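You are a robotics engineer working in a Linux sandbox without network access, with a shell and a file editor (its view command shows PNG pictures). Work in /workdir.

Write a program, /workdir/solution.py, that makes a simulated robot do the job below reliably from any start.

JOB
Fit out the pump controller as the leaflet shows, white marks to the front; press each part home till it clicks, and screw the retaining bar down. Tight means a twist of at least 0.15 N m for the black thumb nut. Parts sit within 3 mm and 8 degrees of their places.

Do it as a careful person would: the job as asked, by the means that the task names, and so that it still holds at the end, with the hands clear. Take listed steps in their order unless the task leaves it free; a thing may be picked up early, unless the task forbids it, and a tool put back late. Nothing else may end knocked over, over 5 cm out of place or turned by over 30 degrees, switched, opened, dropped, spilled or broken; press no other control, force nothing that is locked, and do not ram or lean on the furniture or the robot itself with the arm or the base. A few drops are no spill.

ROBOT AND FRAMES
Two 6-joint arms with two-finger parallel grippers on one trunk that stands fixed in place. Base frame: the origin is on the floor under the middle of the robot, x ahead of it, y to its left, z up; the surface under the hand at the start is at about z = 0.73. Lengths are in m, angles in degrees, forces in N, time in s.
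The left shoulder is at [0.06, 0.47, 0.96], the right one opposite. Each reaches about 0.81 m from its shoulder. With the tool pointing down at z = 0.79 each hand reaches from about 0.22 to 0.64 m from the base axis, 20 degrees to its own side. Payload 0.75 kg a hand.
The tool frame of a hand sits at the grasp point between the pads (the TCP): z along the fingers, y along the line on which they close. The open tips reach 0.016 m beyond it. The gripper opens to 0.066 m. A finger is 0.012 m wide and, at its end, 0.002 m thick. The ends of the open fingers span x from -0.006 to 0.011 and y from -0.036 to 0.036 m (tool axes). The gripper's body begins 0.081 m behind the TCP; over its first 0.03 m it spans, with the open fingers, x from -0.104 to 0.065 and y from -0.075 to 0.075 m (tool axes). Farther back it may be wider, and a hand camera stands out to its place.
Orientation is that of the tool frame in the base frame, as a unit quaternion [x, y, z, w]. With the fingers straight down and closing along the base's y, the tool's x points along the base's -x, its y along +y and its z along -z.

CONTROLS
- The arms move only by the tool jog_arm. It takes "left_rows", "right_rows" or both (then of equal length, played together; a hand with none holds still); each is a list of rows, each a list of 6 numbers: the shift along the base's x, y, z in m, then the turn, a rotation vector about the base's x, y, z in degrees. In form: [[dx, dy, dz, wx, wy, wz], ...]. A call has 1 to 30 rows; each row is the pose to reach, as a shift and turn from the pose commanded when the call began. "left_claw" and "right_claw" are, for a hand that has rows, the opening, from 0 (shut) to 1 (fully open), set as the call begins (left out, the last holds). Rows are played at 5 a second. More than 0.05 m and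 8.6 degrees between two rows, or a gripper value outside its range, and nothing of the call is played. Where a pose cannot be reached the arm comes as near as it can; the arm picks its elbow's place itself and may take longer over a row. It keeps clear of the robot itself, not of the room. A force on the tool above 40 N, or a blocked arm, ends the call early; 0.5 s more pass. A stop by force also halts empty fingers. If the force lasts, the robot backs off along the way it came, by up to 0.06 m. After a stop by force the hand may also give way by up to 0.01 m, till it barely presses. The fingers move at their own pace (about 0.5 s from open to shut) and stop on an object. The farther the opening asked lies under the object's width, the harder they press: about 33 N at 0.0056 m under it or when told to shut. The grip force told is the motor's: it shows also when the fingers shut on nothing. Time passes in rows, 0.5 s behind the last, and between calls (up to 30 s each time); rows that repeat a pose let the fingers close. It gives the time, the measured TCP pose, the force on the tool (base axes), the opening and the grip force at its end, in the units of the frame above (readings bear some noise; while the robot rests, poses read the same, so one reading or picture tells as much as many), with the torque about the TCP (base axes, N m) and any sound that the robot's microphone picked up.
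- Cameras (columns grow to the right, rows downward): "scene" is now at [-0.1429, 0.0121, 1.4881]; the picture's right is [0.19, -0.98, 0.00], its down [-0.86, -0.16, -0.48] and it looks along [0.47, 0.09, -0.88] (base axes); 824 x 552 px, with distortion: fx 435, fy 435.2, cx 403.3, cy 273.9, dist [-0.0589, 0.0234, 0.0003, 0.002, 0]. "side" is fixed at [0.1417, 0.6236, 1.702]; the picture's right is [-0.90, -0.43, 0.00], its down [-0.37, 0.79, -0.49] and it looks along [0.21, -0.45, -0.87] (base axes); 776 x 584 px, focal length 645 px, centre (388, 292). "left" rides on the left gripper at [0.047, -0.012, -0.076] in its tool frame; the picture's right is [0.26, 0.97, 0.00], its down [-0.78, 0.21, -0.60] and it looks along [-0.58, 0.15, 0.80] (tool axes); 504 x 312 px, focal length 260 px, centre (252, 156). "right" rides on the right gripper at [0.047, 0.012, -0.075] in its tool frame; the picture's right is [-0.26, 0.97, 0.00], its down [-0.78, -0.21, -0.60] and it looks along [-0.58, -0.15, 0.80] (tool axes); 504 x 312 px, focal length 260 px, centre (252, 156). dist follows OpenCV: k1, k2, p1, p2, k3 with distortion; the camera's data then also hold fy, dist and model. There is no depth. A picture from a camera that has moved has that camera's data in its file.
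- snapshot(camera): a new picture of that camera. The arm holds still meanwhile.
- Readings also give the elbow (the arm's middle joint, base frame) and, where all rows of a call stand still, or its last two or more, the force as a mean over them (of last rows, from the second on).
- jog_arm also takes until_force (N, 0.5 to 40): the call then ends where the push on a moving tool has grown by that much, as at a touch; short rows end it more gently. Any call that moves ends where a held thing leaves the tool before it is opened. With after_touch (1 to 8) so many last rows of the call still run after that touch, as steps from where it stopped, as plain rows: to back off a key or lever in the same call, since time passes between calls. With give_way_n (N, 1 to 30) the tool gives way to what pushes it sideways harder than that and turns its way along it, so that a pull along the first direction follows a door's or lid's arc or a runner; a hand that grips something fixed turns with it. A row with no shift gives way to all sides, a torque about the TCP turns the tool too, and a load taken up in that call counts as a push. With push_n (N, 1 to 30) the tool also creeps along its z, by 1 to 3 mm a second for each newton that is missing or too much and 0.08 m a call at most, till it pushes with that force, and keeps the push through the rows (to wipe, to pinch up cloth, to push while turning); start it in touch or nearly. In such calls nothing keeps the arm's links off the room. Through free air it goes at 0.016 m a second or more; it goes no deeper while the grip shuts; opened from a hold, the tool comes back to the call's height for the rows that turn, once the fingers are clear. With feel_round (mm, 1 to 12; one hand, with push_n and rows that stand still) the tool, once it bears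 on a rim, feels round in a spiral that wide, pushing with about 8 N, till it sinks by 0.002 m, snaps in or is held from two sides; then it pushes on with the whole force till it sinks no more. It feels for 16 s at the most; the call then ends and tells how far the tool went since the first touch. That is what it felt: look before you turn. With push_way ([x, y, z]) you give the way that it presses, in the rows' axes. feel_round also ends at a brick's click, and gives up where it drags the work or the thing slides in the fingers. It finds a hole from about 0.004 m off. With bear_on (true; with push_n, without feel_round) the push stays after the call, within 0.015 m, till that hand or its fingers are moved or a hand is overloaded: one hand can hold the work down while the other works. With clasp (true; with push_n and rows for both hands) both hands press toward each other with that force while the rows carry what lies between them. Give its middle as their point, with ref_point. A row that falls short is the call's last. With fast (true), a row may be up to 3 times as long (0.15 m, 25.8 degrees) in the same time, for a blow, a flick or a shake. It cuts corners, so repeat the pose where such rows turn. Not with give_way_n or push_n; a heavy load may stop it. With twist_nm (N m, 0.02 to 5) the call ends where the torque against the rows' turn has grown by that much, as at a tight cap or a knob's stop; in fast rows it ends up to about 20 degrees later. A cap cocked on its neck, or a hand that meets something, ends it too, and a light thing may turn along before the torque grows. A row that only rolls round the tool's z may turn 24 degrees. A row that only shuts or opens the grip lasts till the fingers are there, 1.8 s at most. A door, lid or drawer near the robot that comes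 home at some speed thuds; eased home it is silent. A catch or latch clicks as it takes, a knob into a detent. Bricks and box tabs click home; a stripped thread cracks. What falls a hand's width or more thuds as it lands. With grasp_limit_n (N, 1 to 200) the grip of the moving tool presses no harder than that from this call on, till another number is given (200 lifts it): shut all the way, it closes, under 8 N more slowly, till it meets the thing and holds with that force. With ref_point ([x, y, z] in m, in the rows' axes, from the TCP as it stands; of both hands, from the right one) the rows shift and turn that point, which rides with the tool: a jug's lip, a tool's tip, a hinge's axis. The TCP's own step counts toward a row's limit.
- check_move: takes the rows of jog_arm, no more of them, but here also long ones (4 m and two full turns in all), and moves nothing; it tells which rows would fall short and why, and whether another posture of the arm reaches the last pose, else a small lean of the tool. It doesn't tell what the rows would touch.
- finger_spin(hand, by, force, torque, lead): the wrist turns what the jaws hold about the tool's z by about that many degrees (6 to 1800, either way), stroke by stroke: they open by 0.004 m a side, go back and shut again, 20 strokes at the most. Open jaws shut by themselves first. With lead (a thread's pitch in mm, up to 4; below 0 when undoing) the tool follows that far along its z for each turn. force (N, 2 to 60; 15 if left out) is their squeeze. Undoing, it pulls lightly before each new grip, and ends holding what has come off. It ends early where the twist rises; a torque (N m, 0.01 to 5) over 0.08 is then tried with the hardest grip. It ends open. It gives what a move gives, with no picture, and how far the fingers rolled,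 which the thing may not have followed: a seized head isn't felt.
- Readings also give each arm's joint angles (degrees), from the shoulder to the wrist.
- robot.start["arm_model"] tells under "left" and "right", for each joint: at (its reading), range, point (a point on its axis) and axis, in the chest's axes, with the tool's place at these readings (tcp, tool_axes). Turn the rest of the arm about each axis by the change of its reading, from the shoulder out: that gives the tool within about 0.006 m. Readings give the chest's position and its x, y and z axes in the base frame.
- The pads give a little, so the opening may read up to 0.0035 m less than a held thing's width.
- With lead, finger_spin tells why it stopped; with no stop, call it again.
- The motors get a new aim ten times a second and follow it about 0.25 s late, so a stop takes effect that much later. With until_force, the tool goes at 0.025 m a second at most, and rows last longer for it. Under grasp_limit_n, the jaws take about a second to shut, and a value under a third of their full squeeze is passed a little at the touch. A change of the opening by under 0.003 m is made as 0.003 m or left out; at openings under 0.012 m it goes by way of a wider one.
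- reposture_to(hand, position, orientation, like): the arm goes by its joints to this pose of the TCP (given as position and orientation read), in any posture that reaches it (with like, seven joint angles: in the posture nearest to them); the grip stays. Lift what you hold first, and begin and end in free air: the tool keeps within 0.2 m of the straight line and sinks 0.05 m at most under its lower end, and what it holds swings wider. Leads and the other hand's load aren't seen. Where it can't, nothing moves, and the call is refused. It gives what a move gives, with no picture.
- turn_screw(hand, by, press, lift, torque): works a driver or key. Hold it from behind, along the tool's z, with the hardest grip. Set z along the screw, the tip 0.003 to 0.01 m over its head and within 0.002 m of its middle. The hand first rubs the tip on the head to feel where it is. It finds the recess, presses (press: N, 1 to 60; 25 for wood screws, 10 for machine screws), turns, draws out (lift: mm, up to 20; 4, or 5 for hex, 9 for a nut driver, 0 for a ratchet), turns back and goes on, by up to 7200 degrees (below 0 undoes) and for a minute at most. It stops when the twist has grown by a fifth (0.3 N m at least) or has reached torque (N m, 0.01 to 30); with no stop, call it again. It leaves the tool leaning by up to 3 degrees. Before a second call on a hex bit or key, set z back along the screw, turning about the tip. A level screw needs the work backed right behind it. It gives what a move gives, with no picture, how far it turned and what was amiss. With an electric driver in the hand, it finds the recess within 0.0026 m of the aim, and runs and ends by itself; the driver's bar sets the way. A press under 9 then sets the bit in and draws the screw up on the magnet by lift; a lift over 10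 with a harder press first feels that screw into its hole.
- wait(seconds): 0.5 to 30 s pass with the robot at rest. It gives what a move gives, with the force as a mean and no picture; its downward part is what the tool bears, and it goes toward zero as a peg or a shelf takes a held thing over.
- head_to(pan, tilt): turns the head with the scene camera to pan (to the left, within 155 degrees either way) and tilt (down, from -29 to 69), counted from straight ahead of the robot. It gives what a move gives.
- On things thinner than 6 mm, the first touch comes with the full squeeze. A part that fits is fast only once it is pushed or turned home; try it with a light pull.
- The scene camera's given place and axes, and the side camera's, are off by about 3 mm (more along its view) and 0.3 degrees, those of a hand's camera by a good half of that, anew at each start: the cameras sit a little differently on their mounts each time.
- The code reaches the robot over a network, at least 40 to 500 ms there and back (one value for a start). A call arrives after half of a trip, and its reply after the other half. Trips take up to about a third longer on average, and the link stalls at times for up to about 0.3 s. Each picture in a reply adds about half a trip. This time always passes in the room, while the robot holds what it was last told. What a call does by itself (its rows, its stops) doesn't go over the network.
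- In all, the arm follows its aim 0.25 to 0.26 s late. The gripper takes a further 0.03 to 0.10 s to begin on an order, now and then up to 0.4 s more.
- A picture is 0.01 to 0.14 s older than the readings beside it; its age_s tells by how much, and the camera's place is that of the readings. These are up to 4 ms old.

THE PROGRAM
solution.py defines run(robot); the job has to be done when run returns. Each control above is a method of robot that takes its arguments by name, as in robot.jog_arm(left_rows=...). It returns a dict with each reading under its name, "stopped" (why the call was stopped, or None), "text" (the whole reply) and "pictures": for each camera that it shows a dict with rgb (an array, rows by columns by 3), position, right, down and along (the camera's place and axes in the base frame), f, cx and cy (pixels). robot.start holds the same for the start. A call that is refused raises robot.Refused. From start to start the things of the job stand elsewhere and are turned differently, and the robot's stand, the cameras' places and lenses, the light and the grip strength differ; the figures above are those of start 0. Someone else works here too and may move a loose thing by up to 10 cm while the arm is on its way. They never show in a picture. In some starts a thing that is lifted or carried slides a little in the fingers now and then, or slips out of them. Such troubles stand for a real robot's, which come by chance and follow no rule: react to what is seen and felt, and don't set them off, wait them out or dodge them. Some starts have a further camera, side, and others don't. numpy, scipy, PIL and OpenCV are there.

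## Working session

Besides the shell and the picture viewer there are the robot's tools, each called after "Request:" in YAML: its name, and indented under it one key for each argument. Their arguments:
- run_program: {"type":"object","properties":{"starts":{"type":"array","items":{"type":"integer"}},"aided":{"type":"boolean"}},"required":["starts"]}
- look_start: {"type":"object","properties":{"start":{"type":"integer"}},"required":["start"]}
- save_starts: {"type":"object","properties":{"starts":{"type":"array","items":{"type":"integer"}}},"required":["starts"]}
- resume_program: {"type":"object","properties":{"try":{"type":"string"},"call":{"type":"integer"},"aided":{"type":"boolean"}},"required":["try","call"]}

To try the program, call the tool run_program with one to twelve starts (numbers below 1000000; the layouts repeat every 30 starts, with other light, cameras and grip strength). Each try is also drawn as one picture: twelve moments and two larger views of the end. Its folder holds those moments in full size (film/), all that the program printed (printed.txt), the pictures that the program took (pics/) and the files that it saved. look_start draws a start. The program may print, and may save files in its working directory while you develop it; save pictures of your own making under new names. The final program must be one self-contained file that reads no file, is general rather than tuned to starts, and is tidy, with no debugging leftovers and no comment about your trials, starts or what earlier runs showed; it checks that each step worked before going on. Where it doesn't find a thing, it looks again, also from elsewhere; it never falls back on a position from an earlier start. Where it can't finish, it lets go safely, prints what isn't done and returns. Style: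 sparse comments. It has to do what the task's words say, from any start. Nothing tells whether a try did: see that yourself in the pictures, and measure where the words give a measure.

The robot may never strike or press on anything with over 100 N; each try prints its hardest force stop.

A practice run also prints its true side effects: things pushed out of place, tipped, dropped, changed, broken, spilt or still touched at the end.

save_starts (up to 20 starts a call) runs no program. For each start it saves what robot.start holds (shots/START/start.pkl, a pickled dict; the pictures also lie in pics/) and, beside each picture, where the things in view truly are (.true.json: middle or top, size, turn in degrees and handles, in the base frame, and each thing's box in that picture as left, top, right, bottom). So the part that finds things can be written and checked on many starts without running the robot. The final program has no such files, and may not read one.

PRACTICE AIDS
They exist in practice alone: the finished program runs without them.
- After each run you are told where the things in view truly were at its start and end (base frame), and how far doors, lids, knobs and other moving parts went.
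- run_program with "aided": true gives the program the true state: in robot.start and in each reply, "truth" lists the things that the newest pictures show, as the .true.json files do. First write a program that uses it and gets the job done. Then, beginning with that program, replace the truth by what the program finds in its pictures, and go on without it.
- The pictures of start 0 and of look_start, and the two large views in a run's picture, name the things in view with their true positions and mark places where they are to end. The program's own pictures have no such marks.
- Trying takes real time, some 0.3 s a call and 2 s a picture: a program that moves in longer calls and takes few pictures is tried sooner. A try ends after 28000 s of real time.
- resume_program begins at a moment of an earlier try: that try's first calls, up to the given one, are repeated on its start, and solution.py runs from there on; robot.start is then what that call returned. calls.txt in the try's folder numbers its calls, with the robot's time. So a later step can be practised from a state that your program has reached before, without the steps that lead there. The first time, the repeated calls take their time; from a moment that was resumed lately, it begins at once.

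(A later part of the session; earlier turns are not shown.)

View /workdir/v/b.png

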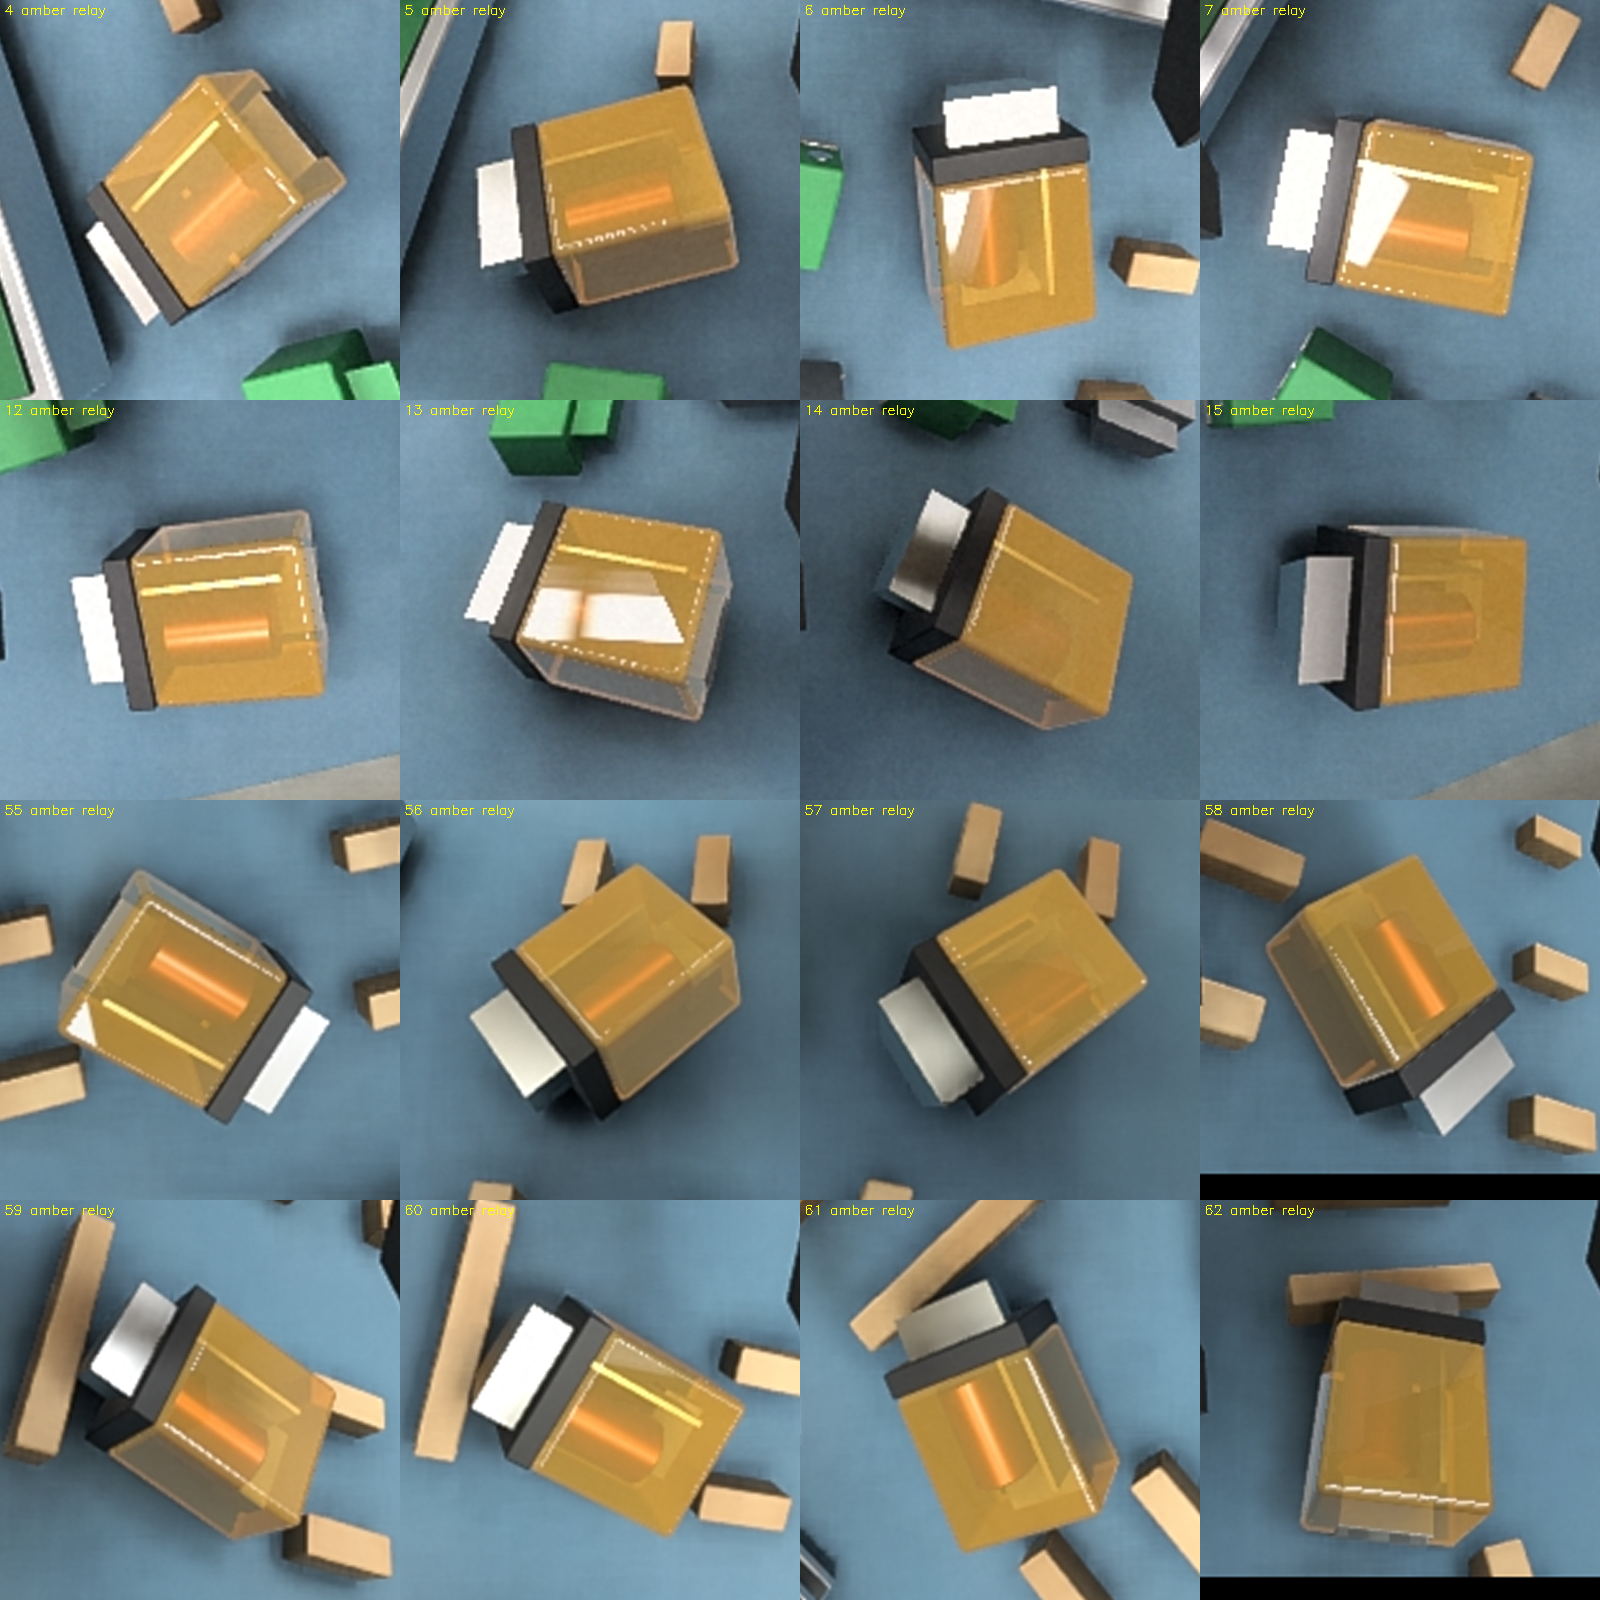

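View /workdir/v/a.png

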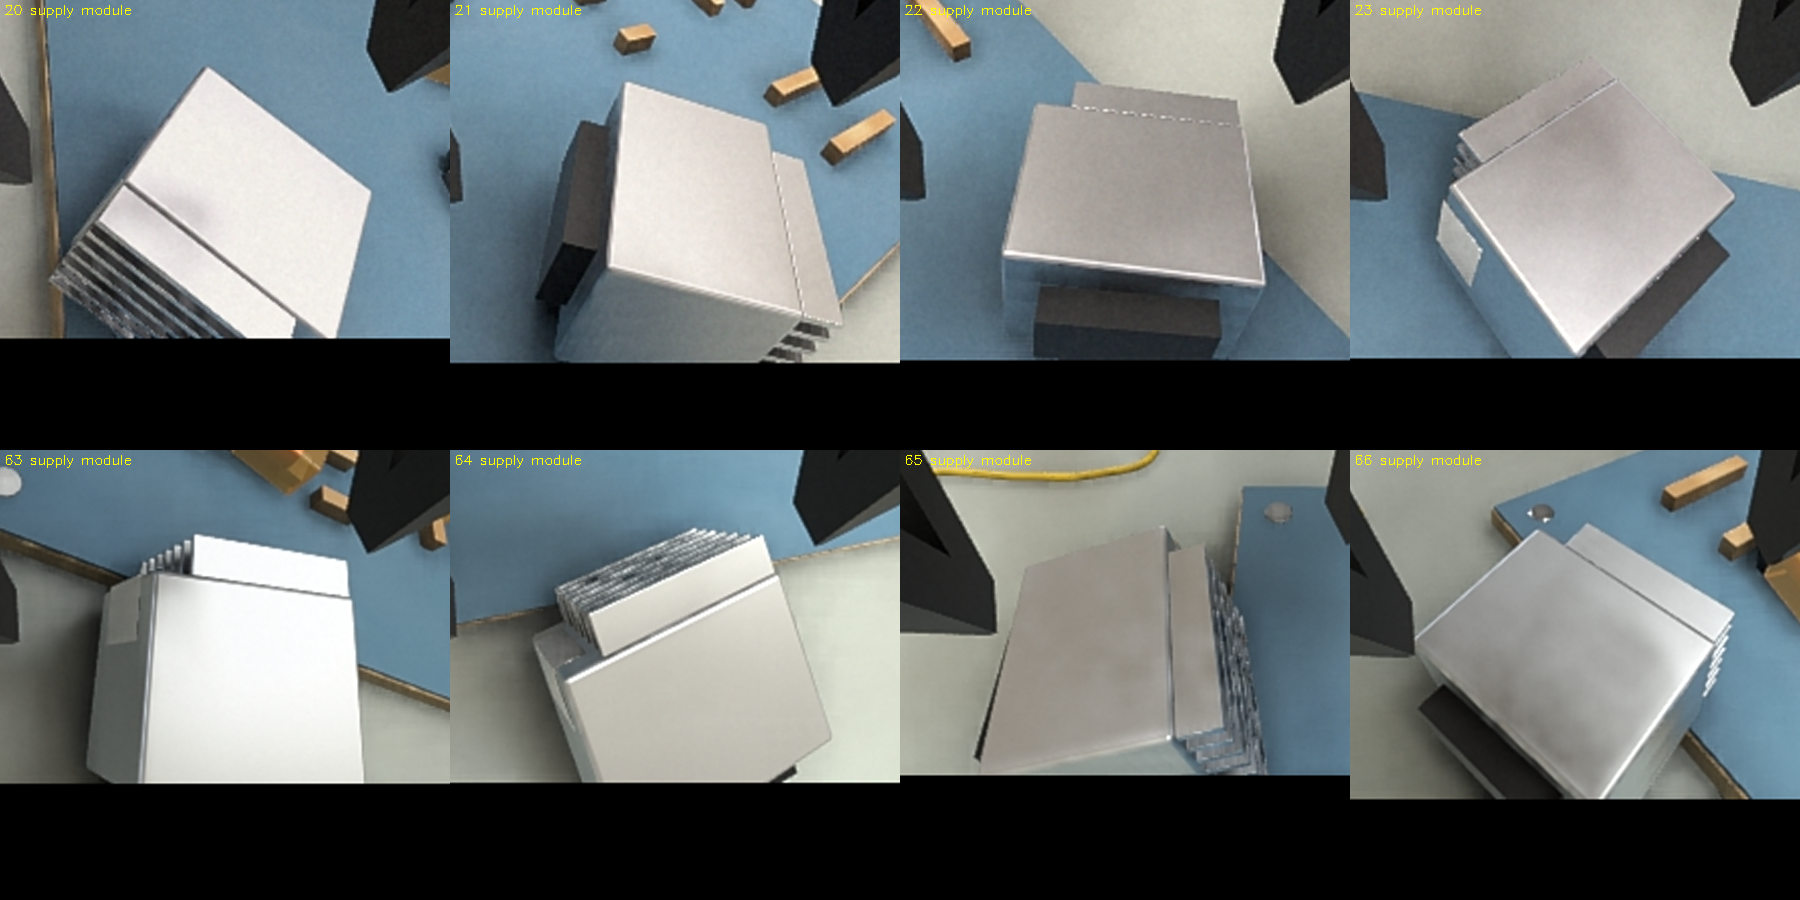

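```bash
cd /workdir; ls; cat src/ORDER; wc -l src/*; cat src/kin.py src/solids.py
```

```text
build.py
crop.py
crops.py
devlib.py
explore_lib.py
mont.py
old
ortho.py
pics
runs
shots
solution.py
src
start0
t.py
table.txt
tabulate.py
v
views.py
x
kin solids place arm find base
    1 src/ORDER
  246 src/arm.py
   62 src/base.py
   23 src/find.py
  134 src/kin.py
   38 src/place.py
  288 src/solids.py
  792 total
import numpy as np
import cv2
from scipy.spatial import ConvexHull
from scipy.spatial.transform import Rotation

X, Y, Z = np.eye(3)
HANDS = ('left', 'right')
MM, DEG = .001, np.pi / 180
rng = np.random.default_rng(1)


class Trouble(Exception):
    """A step did not work."""


# Poses are 4 x 4 matrices, twists a shift and a rotation vector; most helpers also take stacks of them.

def norm(v):
    return np.linalg.norm(v, axis=-1)


def unit(v):
    return np.asarray(v, float) / norm(v)[..., None]


def skew(v):
    return np.cross(np.eye(3), np.asarray(v, float)[..., None, :])


def pose(p=(0, 0, 0), R=np.eye(3)):
    p, R = np.asarray(p, float), np.asarray(R, float)
    T = np.zeros(np.broadcast_shapes(p.shape[:-1], R.shape[:-2]) + (4, 4))
    T[..., :3, :3], T[..., :3, 3], T[..., 3, 3] = R, p, 1
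    return T


def screw(twist):
    twist = np.asarray(twist, float)
    W, a = skew(twist[..., 3:]), norm(twist[..., 3:])[..., None, None] + 1e-5
    b, c = (1 - np.cos(a)) / a ** 2, (a - np.sin(a)) / a ** 3
    return pose(((np.eye(3) + b * W + c * W @ W) @ twist[..., :3, None])[..., 0], np.eye(3) + np.sin(a) / a * W + b * W @ W)


def unscrew(T):
    w = Rotation.from_matrix(T[:3, :3]).as_rotvec()
    return np.r_[np.linalg.solve(screw(np.c_[np.eye(3), [w] * 3])[:, :3, 3].T, T[:3, 3]), w]


def rot(axis, deg):
    W, a = skew(unit(axis)), np.radians(deg)[..., None, None]
    return np.eye(3) + np.sin(a) * W + (1 - np.cos(a)) * W @ W


def inv(M):
    return np.linalg.inv(M)


def apply(T, points):
    points = np.asarray(points, float)
    return points @ np.swapaxes(T[..., :3, :3], -1, -2) + (T[..., None, :3, 3] if points.ndim > 1 else T[..., :3, 3])


def shifted(T, d):
    return pose(T[..., :3, 3] + d, T[..., :3, :3])


def adjoint(T):
    R = T[:3, :3]
    return np.block([[R, skew(T[:3, 3]) @ R], [np.zeros((3, 3)), R]])


def carried(T, spread):
    """A covariance of twists in T's own axes, in the axes that T is given in."""
    return adjoint(T) @ spread @ adjoint(T).T


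def doubt(shift, turn):
    """The covariance of a twist from its deviations in mm and degrees."""
    return np.diag(np.r_[np.ones(3) * shift * MM, np.ones(3) * turn * DEG] ** 2)


def turn_between(A, B):
    return Rotation.from_matrix(B[..., :3, :3] @ np.swapaxes(A[..., :3, :3], -1, -2)).as_rotvec()


def gap_between(A, B):
    """Distance in mm and angle in degrees."""
    return norm(B[..., :3, 3] - A[..., :3, 3]) / MM, norm(turn_between(A, B)) / DEG


def between(A, B, share):
    turned = screw(np.multiply.outer(share, np.r_[0, 0, 0, turn_between(A, B)]))[..., :3, :3] @ A[:3, :3]
    return pose(A[:3, 3] + np.multiply.outer(share, B[:3, 3] - A[:3, 3]), turned)


def grid(*axes):
    return [a.ravel() for a in np.meshgrid(*axes, indexing='ij')]


DOWN = np.diag([-1., 1, -1])
SHOULDER = {'left': np.array([.06, .47, .96]), 'right': np.array([.06, -.47, .96])}
SIGN = {'left': np.array([-1, 1, 1, -1, 1, -1]), 'right': np.ones(6)}
UPPER, FORE, HAND, CRANK = .3059, .3, .2, 11.31
LOWEST, HIGHEST = np.array([[-150, -98, 26, -168, 10, -168], [150, 66, 172, 168, 120, 168]]) * DEG
FLANGE = np.array([[0., 0, 1], [0, 1, 0], [-1, 0, 0]])


def chain(hand, q):
    """Joint points, joint axes and tool pose in the base frame."""
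    d = np.moveaxis(q, -1, 0) / DEG
    R1 = rot(Z, d[0])
    elbow = SHOULDER[hand] + R1 @ rot(Y, d[1] + CRANK) @ Z * UPPER
    R3 = R1 @ rot(Y, d[1] + d[2] - 90)
    wrist = elbow + R3 @ X * FORE
    R5 = R3 @ rot(X, d[3]) @ rot(Y, d[4])
    points = np.stack(np.broadcast_arrays(SHOULDER[hand], SHOULDER[hand], elbow, wrist, wrist, wrist), -2)
    axes = np.stack([R1 @ Z, R1 @ Y, R1 @ Y, R3 @ X, R5 @ Y, R5 @ X], -2)
    return points, axes, pose(wrist + R5 @ X * HAND, R5 @ rot(X, d[5]) @ FLANGE)


def solve(hand, T):
    """Joint angles for a tool pose in the base frame; out of reach, the elbow is stretched."""
    w = T[..., :3, 3] - HAND * T[..., :3, 2] - SHOULDER[hand]
    yaw = np.arctan2(w[..., 1], w[..., 0])
    bend = np.arccos(np.clip((norm(w) ** 2 - UPPER ** 2 - FORE ** 2) / (2 * UPPER * FORE), -1, 1))
    lean = np.arctan2(norm(w[..., :2]), w[..., 2]) - np.arctan2(FORE * np.sin(bend), UPPER + FORE * np.cos(bend))
    M = np.swapaxes(rot(Z, yaw / DEG) @ rot(Y, (lean + bend) / DEG - 90), -1, -2) @ T[..., :3, :3] @ FLANGE.T
    return np.stack([yaw, lean - CRANK * DEG, bend + CRANK * DEG, np.arctan2(M[..., 1, 0], -M[..., 2, 0]),
                     np.arccos(np.clip(M[..., 0, 0], -1, 1)), np.arctan2(M[..., 0, 1], M[..., 0, 2])], -1)


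def jacobian(hand, q):
    points, axes, T = chain(hand, q)
    return np.vstack([np.cross(axes, T[:3, 3] - points).T, axes.T])


class Solid:
    """The convex hull of some corners (mm); weight tells how much its edges count in a fit."""

    def __init__(self, corners, colour, weight=1.):
        self.corners, self.colour, self.weight = np.asarray(corners, float), np.array(colour, float), weight
        hull = ConvexHull(self.corners)
        faces = hull.equations * [1, 1, 1, -1]
        kind = (faces[:, :3] @ faces[:, :3].T > .9999).argmax(1)
        self.planes = faces[np.unique(kind)]
        self.edges = [np.delete(s, k) for i, s in enumerate(hull.simplices) for k, j in enumerate(hull.neighbors[i])
                      if j > i and kind[i] != kind[j]]


def prism(outline, z0, z1, colour, weight=1.):
    return Solid([(x, y, z) for z in (z0, z1) for x, y in outline], colour, weight)


def oblong(x0, x1, y0, y1):
    return [(x0, y0), (x1, y0), (x1, y1), (x0, y1)]


def box(x0, x1, y0, y1, z0, z1, colour, weight=1.):
    return prism(oblong(x0, x1, y0, y1), z0, z1, colour, weight)


def disc(x, y, r, n):
    a = np.arange(n) * 2 * np.pi / n
    return np.c_[x + r * np.cos(a), y + r * np.sin(a)]


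def ring(outer, inner, z0, z1, colour, weight=1.):
    return [prism([outer[i - 1], outer[i], inner[i], inner[i - 1]], z0, z1, colour, weight) for i in range(len(outer))]


class Model:
    """Solids given in mm, kept in m, with points along their edges."""

    def __init__(self, solids, spacing=1.5):
        self.solids = solids
        most = max(len(s.planes) for s in solids)
        self.planes = np.array([np.vstack([s.planes] + [s.planes[:1]] * (most - len(s.planes))) for s in solids]) * [1, 1, 1, .001]
        self.low = np.array([s.corners.min(0) for s in solids]) / 1000
        self.high = np.array([s.corners.max(0) for s in solids]) / 1000
        self.colours = np.array([s.colour for s in solids])
        self.corners = np.vstack([s.corners for s in solids]) / 1000
        first = np.cumsum([0] + [len(s.corners) for s in solids])
        rows = []
        for k, s in enumerate(solids):
            for a, b in s.edges if s.weight else ():
                n = int(np.linalg.norm(s.corners[a] - s.corners[b]) / spacing)
                rows += [(a + first[k], b + first[k], (i + .5) / n, s.weight, k) for i in range(n)]
        rows = np.array(rows).reshape(-1, 5)
        self.ends, self.along, self.weights, self.owner = rows[:, :2].astype(int), rows[:, 2], rows[:, 3], rows[:, 4].astype(int)
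        a, b = self.corners[self.ends[:, 0]], self.corners[self.ends[:, 1]]
        self.points, self.tangents = a + (b - a) * self.along[:, None], unit(b - a)

    def cast(self, origin, rays):
        """Distance, solid and face normal of the first thing each ray meets."""
        depth, which, normal = np.full(len(rays), np.inf), np.full(len(rays), -1), np.zeros((len(rays), 3))
        step = 1 / np.where(np.abs(rays) < 1e-9, 1e-9, rays).astype('f4')
        near, far = np.float32(0), np.float32(np.inf)
        for k in range(3):
            a = np.outer(step[:, k], (self.low[:, k] - origin[k]).astype('f4'))
            b = np.outer(step[:, k], (self.high[:, k] - origin[k]).astype('f4'))
            near, far = np.maximum(near, np.minimum(a, b)), np.minimum(far, np.maximum(a, b))
        i, j = np.nonzero(near <= far)
        rate = np.einsum('nfk,nk->nf', self.planes[j, :, :3], rays[i])
        rate[np.abs(rate) < 1e-12] = 1e-12
        t = (self.planes[..., 3] - self.planes[..., :3] @ origin)[j] / rate
        enter = np.where(rate < 0, t, -np.inf)
        face, t0 = enter.argmax(1), enter.max(1)
        hit = np.flatnonzero((t0 < np.where(rate > 0, t, np.inf).min(1)) & (t0 > 0))
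        hit = hit[np.argsort(-t0[hit])]
        depth[i[hit]], which[i[hit]], normal[i[hit]] = t0[hit], j[hit], self.planes[j[hit], face[hit], :3]
        return depth, which, normal

    def distance(self, points, within):
        """A lower bound of each point's distance to the model, below zero inside it."""
        p = points.reshape(-1, 3)
        d = np.full(len(p), within)
        x, y, z = np.ascontiguousarray(p.T)
        for k in np.flatnonzero(np.all((self.low < p.max(0) + within) & (self.high > p.min(0) - within), 1)):
            low, high = self.low[k] - within, self.high[k] + within
            i = np.flatnonzero((z < high[2]) & (y > low[1]) & (y < high[1]) & (x > low[0]) & (x < high[0]))
            d[i] = np.minimum(d[i], (self.planes[k, :, :3] @ p[i].T - self.planes[k, :, 3:]).max(0))
        return d.reshape(points.shape[:-1])

    def skin(self, spacing):
        """Points about this far apart (mm) on the model's surface."""
        points = [self.corners]
        for s in self.solids:
            for a, b, c in s.corners[ConvexHull(s.corners).simplices]:
                n = int(max(norm(a - b), norm(b - c), norm(c - a)) / spacing * 2) + 1
                u, v = grid(np.arange(n + 1), np.arange(n + 1))
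                points.append((a + np.outer(u, b - a) / n + np.outer(v, c - a) / n)[u + v <= n] * MM)
        points = np.vstack(points)
        points = points[self.distance(points, MM) > -.1 * MM]
        outermost = points[np.argsort(-norm(points - points.mean(0)))]
        return outermost[np.unique(np.floor(outermost / (spacing * MM)), axis=0, return_index=True)[1]]


class Picture:
    def __init__(self, data):
        self.rgb = np.asarray(data['rgb'])[..., :3]
        self.told = pose(data['position'], Rotation.from_matrix(np.array([data['right'], data['down'], data['along']]).T).as_matrix())
        self.f = np.array([data['f'], data.get('fy', data['f'])])
        self.centre = np.array([data['cx'], data['cy']]) - .5
        self.dist = np.asarray(data.get('dist', np.zeros(5)), float)
        self.size = np.array(self.rgb.shape[1::-1])
        self.tone = cv2.GaussianBlur(np.sqrt(self.rgb.astype('f4') + 6) * 16, (0, 0), .6)
        self.hidden = np.zeros(self.rgb.shape[:2], bool)
        self.blurs = {}

    def blurred(self, width):
        if width not in self.blurs:
            self.blurs[width] = cv2.GaussianBlur(self.tone, (0, 0), width)
        return self.blurs[width]

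    def cover(self, model, T, margin):
        """The pixels that a model takes up, widened by a margin."""
        mask = np.zeros(self.rgb.shape[:2], 'u1')
        for s in model.solids:
            px = np.clip(self.pixels(apply(T, s.corners * MM)), -2e4, 2e4)
            cv2.fillConvexPoly(mask, cv2.convexHull(np.rint(px * 16).astype('i4')), 1, shift=4)
        return cv2.dilate(mask, cv2.getStructuringElement(cv2.MORPH_ELLIPSE, (2 * margin + 1,) * 2)) > 0

    def warp(self, u):
        k1, k2, p1, p2, k3 = self.dist
        x, y = u[..., 0], u[..., 1]
        r = np.minimum(x * x + y * y, 2.5)
        g = 1 + r * (k1 + r * (k2 + r * k3))
        return np.stack([x * g + 2 * p1 * x * y + p2 * (r + 2 * x * x), y * g + p1 * (r + 2 * y * y) + 2 * p2 * x * y], -1)

    def pixels(self, q):
        """Pixels of points given in the camera's own axes."""
        u = q[..., :2] / np.maximum(q[..., 2:], 1e-4)
        return (self.warp(u) if self.dist.any() else u) * self.f + self.centre

    def rays(self, px):
        goal = u = (np.asarray(px, float) - self.centre) / self.f
        for _ in range(8 * int(self.dist.any())):
            u = u + goal - self.warp(u)
        return unit(np.concatenate([u, np.ones_like(u[..., :1])], -1))

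    def shows(self, px, margin=2):
        inside = np.all((px > margin) & (px < self.size - 1 - margin), -1)
        at = np.clip(np.rint(px), 0, self.size - 1).astype(int)
        return inside & ~self.hidden[at[..., 1], at[..., 0]]

    def sample(self, px, image=None):
        image = self.tone if image is None else image
        flat = np.asarray(px, 'f4').reshape(-1, 2)
        rows = np.vstack([flat, np.zeros((-len(flat) % 256 or 256, 2), 'f4')]).reshape(-1, 256, 2)
        got = cv2.remap(image, rows, None, cv2.INTER_LINEAR, borderMode=cv2.BORDER_REPLICATE)
        return got.reshape(-1, *image.shape[2:])[:len(flat)].reshape(np.shape(px)[:-1] + image.shape[2:])


def trace(things, rays):
    """Casts camera rays at (model, pose in the camera) pairs: depth, colour, normal, thing."""
    depth, colour = np.full(len(rays), np.inf), np.full((len(rays), 3), np.nan)
    normal, thing = np.zeros((len(rays), 3)), np.full(len(rays), -1)
    for k, (model, T) in enumerate(things):
        d, which, n = model.cast(inv(T)[:3, 3], rays @ T[:3, :3])
        m = d < depth
        depth[m], colour[m], normal[m], thing[m] = d[m], model.colours[which[m]], n[m] @ T[:3, :3].T, k
    return depth, colour, normal, thing


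class Outline:
    """The visible edge points of the first of some things, with the colour step across each."""

    def __init__(self, pic, things, most=900):
        model, T = things[0]
        q = apply(T, model.points)
        px = pic.pixels(q)
        way = pic.pixels(q + model.tangents @ T[:3, :3].T * .001) - px
        length = norm(way)
        i = np.flatnonzero((q[:, 2] > .02) & pic.shows(px, 3) & (length > 1e-3))
        share = np.cumsum(length[i] * np.sqrt(model.weights[i]))
        if len(i) > 3 * most:
            i = i[np.unique(np.searchsorted(share, np.linspace(0, share[-1], 3 * most)))]
        across = way[i, ::-1] * [1, -1] / length[i, None]
        d, c, n, _ = (v.reshape(2, len(i), *v.shape[1:]) for v in trace(things, pic.rays(np.vstack([px[i] - .25 * across, px[i] + .25 * across]))))
        far = norm(q[i])
        slack = .0006 + far * .004
        seen = (d.min(0) > far - slack) & (d.min(0) < far + 2 * slack)
        step = np.sqrt(c[1] + 6) * 16 - np.sqrt(c[0] + 6) * 16
        same = norm(step) < 1
        seen &= ~(same & (np.sum(n[0] * n[1], 1) > .8))
        self.index, self.px, self.across = i[seen], px[i][seen], across[seen]
        self.step, self.crease = np.nan_to_num(step[seen]), same[seen]
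        self.points = model.points[self.index]
        self.weights = model.weights[self.index] * np.where(self.crease, .4, 1.)

    def response(self, slope):
        """How well colour slopes (points, ..., 3) suit the expected steps, from 0 to 1."""
        size = norm(self.step)
        shape = (-1,) + (1,) * (slope.ndim - 2)
        trust = np.clip((size - 25) / 50, 0, .9).reshape(shape)
        signed = np.einsum('n...c,nc->n...', slope, self.step / np.maximum(size, 1)[:, None])
        return trust * np.maximum(signed, 0) + (1 - trust) * norm(slope)

    def peaks(self, pic, span):
        """Offsets across each edge point at which the picture has an edge, and their strengths."""
        s = np.arange(-span - 1.5, span + 1.6, .5)
        at = self.px[:, None] + s[:, None] * self.across[:, None]
        v = pic.sample(at)
        r = self.response(v[:, 3:] - v[:, :-3]) * pic.shows(at[:, 3:], 0) * pic.shows(at[:, :-3], 0)
        a, b, c = r[:, :-2], r[:, 1:-1], r[:, 2:]
        top = (b > a) & (b >= c) & (b > 5)
        offset = (s[3:] + s[:-3])[1:-1] / 2 + .25 * (a - c) / np.minimum(a - 2 * b + c, -1e-6) * top
        return offset, top * b ** 2 / (b ** 2 + 18 ** 2)


def pull(offset, strength, shift, width):
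    """The offset that each edge point is drawn to, and how firmly."""
    w = strength ** 2 * np.exp(-.5 * ((offset - shift[:, None]) / width) ** 2)
    total = w.sum(1)
    return (w * offset).sum(1) / (total + 1e-9), total / (total + .15)


def edge_rates(pic, T, outline):
    """Change of each edge point's offset with a twist of the thing."""
    moved = pic.pixels(apply(T @ screw(np.eye(6) * 1e-5), outline.points)) - pic.pixels(apply(T, outline.points))
    return np.einsum('knc,nc->nk', moved, outline.across) / 1e-5


def search(pic, things, spread, keep=1):
    """Poses of the first thing, within a covariance, at which its edges roughly suit the picture."""
    T = things[0][1]
    edges = Outline(pic, things, most=110)
    if len(edges.px) < 12:
        return [T]
    root = np.linalg.cholesky(spread)
    J = edge_rates(pic, T, edges) @ root
    sizes, ways = np.linalg.eigh(J.T @ J / len(J))
    sizes = np.sqrt(np.maximum(sizes, 1e-6))
    best, reach = np.zeros((1, 6)), np.full(6, 1.2)
    for blur in (4, 2.4, 1.4)[int(np.sum(sizes.max() < np.array([8, 3]))):]:
        count = int(np.clip(np.prod(1 + 2 * reach * sizes / blur) * 4, 200, 14000 if len(best) == 1 else 3000))
        u = np.repeat(best, count // len(best), 0)
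        u = np.vstack([best, u + rng.normal(size=u.shape) * reach * np.clip(sizes / blur * 2, .3, 1)])
        score = []
        for some in np.array_split(u, len(u) // 1000 + 1):
            px = pic.pixels(apply(T @ screw(some @ (root @ ways).T), edges.points)).transpose(1, 0, 2)
            step = edges.across[:, None] * blur
            r = edges.response(pic.sample(px + step, pic.blurred(blur)) - pic.sample(px - step, pic.blurred(blur)))
            score.append(edges.weights @ np.where(pic.shows(px), r / (r + 25), .15) / edges.weights.sum())
        score, chosen = np.concatenate(score) - .002 * norm(u) ** 2, []
        for _ in range(keep if blur < 2 else 3 * keep):
            chosen.append(u[score.argmax()])
            score[norm((u - chosen[-1]) * sizes) < 1.5 * blur] -= 1
        best, reach = np.array(chosen), np.minimum(reach, blur / sizes * .7)
    return list(T @ screw(best @ (root @ ways).T))


class Fit:
    """A thing's pose in a camera, drawn to the picture's edges from `start` and held by a guess and its covariance."""

    def __init__(self, pic, things, spread, start=None, spans=(4, 2.5, 2), edges_of=Outline):
        model, guess = things[0]
        self.pose, self.score, self.length, self.knowledge = guess if start is None else start, 0, 0, np.zeros((6, 6))
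        for span in spans:
            edges = edges_of(pic, [(model, self.pose)] + things[1:])
            if len(edges.px) < 12:
                self.score = 0
                break
            offset, strength = edges.peaks(pic, span)
            J, away, d = edge_rates(pic, self.pose, edges), unscrew(inv(guess) @ self.pose), np.zeros(6)
            self.length = len(np.unique(np.rint(edges.px / 4), axis=0)) * 3
            weights = edges.weights * min(self.length / 5, 150) / len(J)
            for width in np.geomspace(span / 1.5, max(.7, span / 4), 5):
                drawn, firm = pull(offset, strength, J @ d, width)
                self.knowledge, push = J.T @ (J * (firm * weights)[:, None]), J.T @ (firm * weights * drawn)
                d = np.linalg.solve(self.knowledge + inv(spread), push - np.linalg.solve(spread, away))
            self.pose = self.pose @ screw(d)
            self.score = pull(offset, strength, J @ d, .7)[1] @ weights / weights.sum()
        away = unscrew(inv(guess) @ self.pose)
        self.surprise = away @ np.linalg.solve(spread, away)
        self.noise = inv(self.knowledge + inv(doubt(100, 30)))
        self.measured = self.pose @ screw(self.noise @ np.linalg.solve(spread, away))


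def best_fit(pic, things, spread, keep=2):
    fits = [Fit(pic, things, spread, start) for start in search(pic, things, spread, keep) + [None]]
    return max(fits, key=lambda f: f.score - .002 * f.surprise)
```

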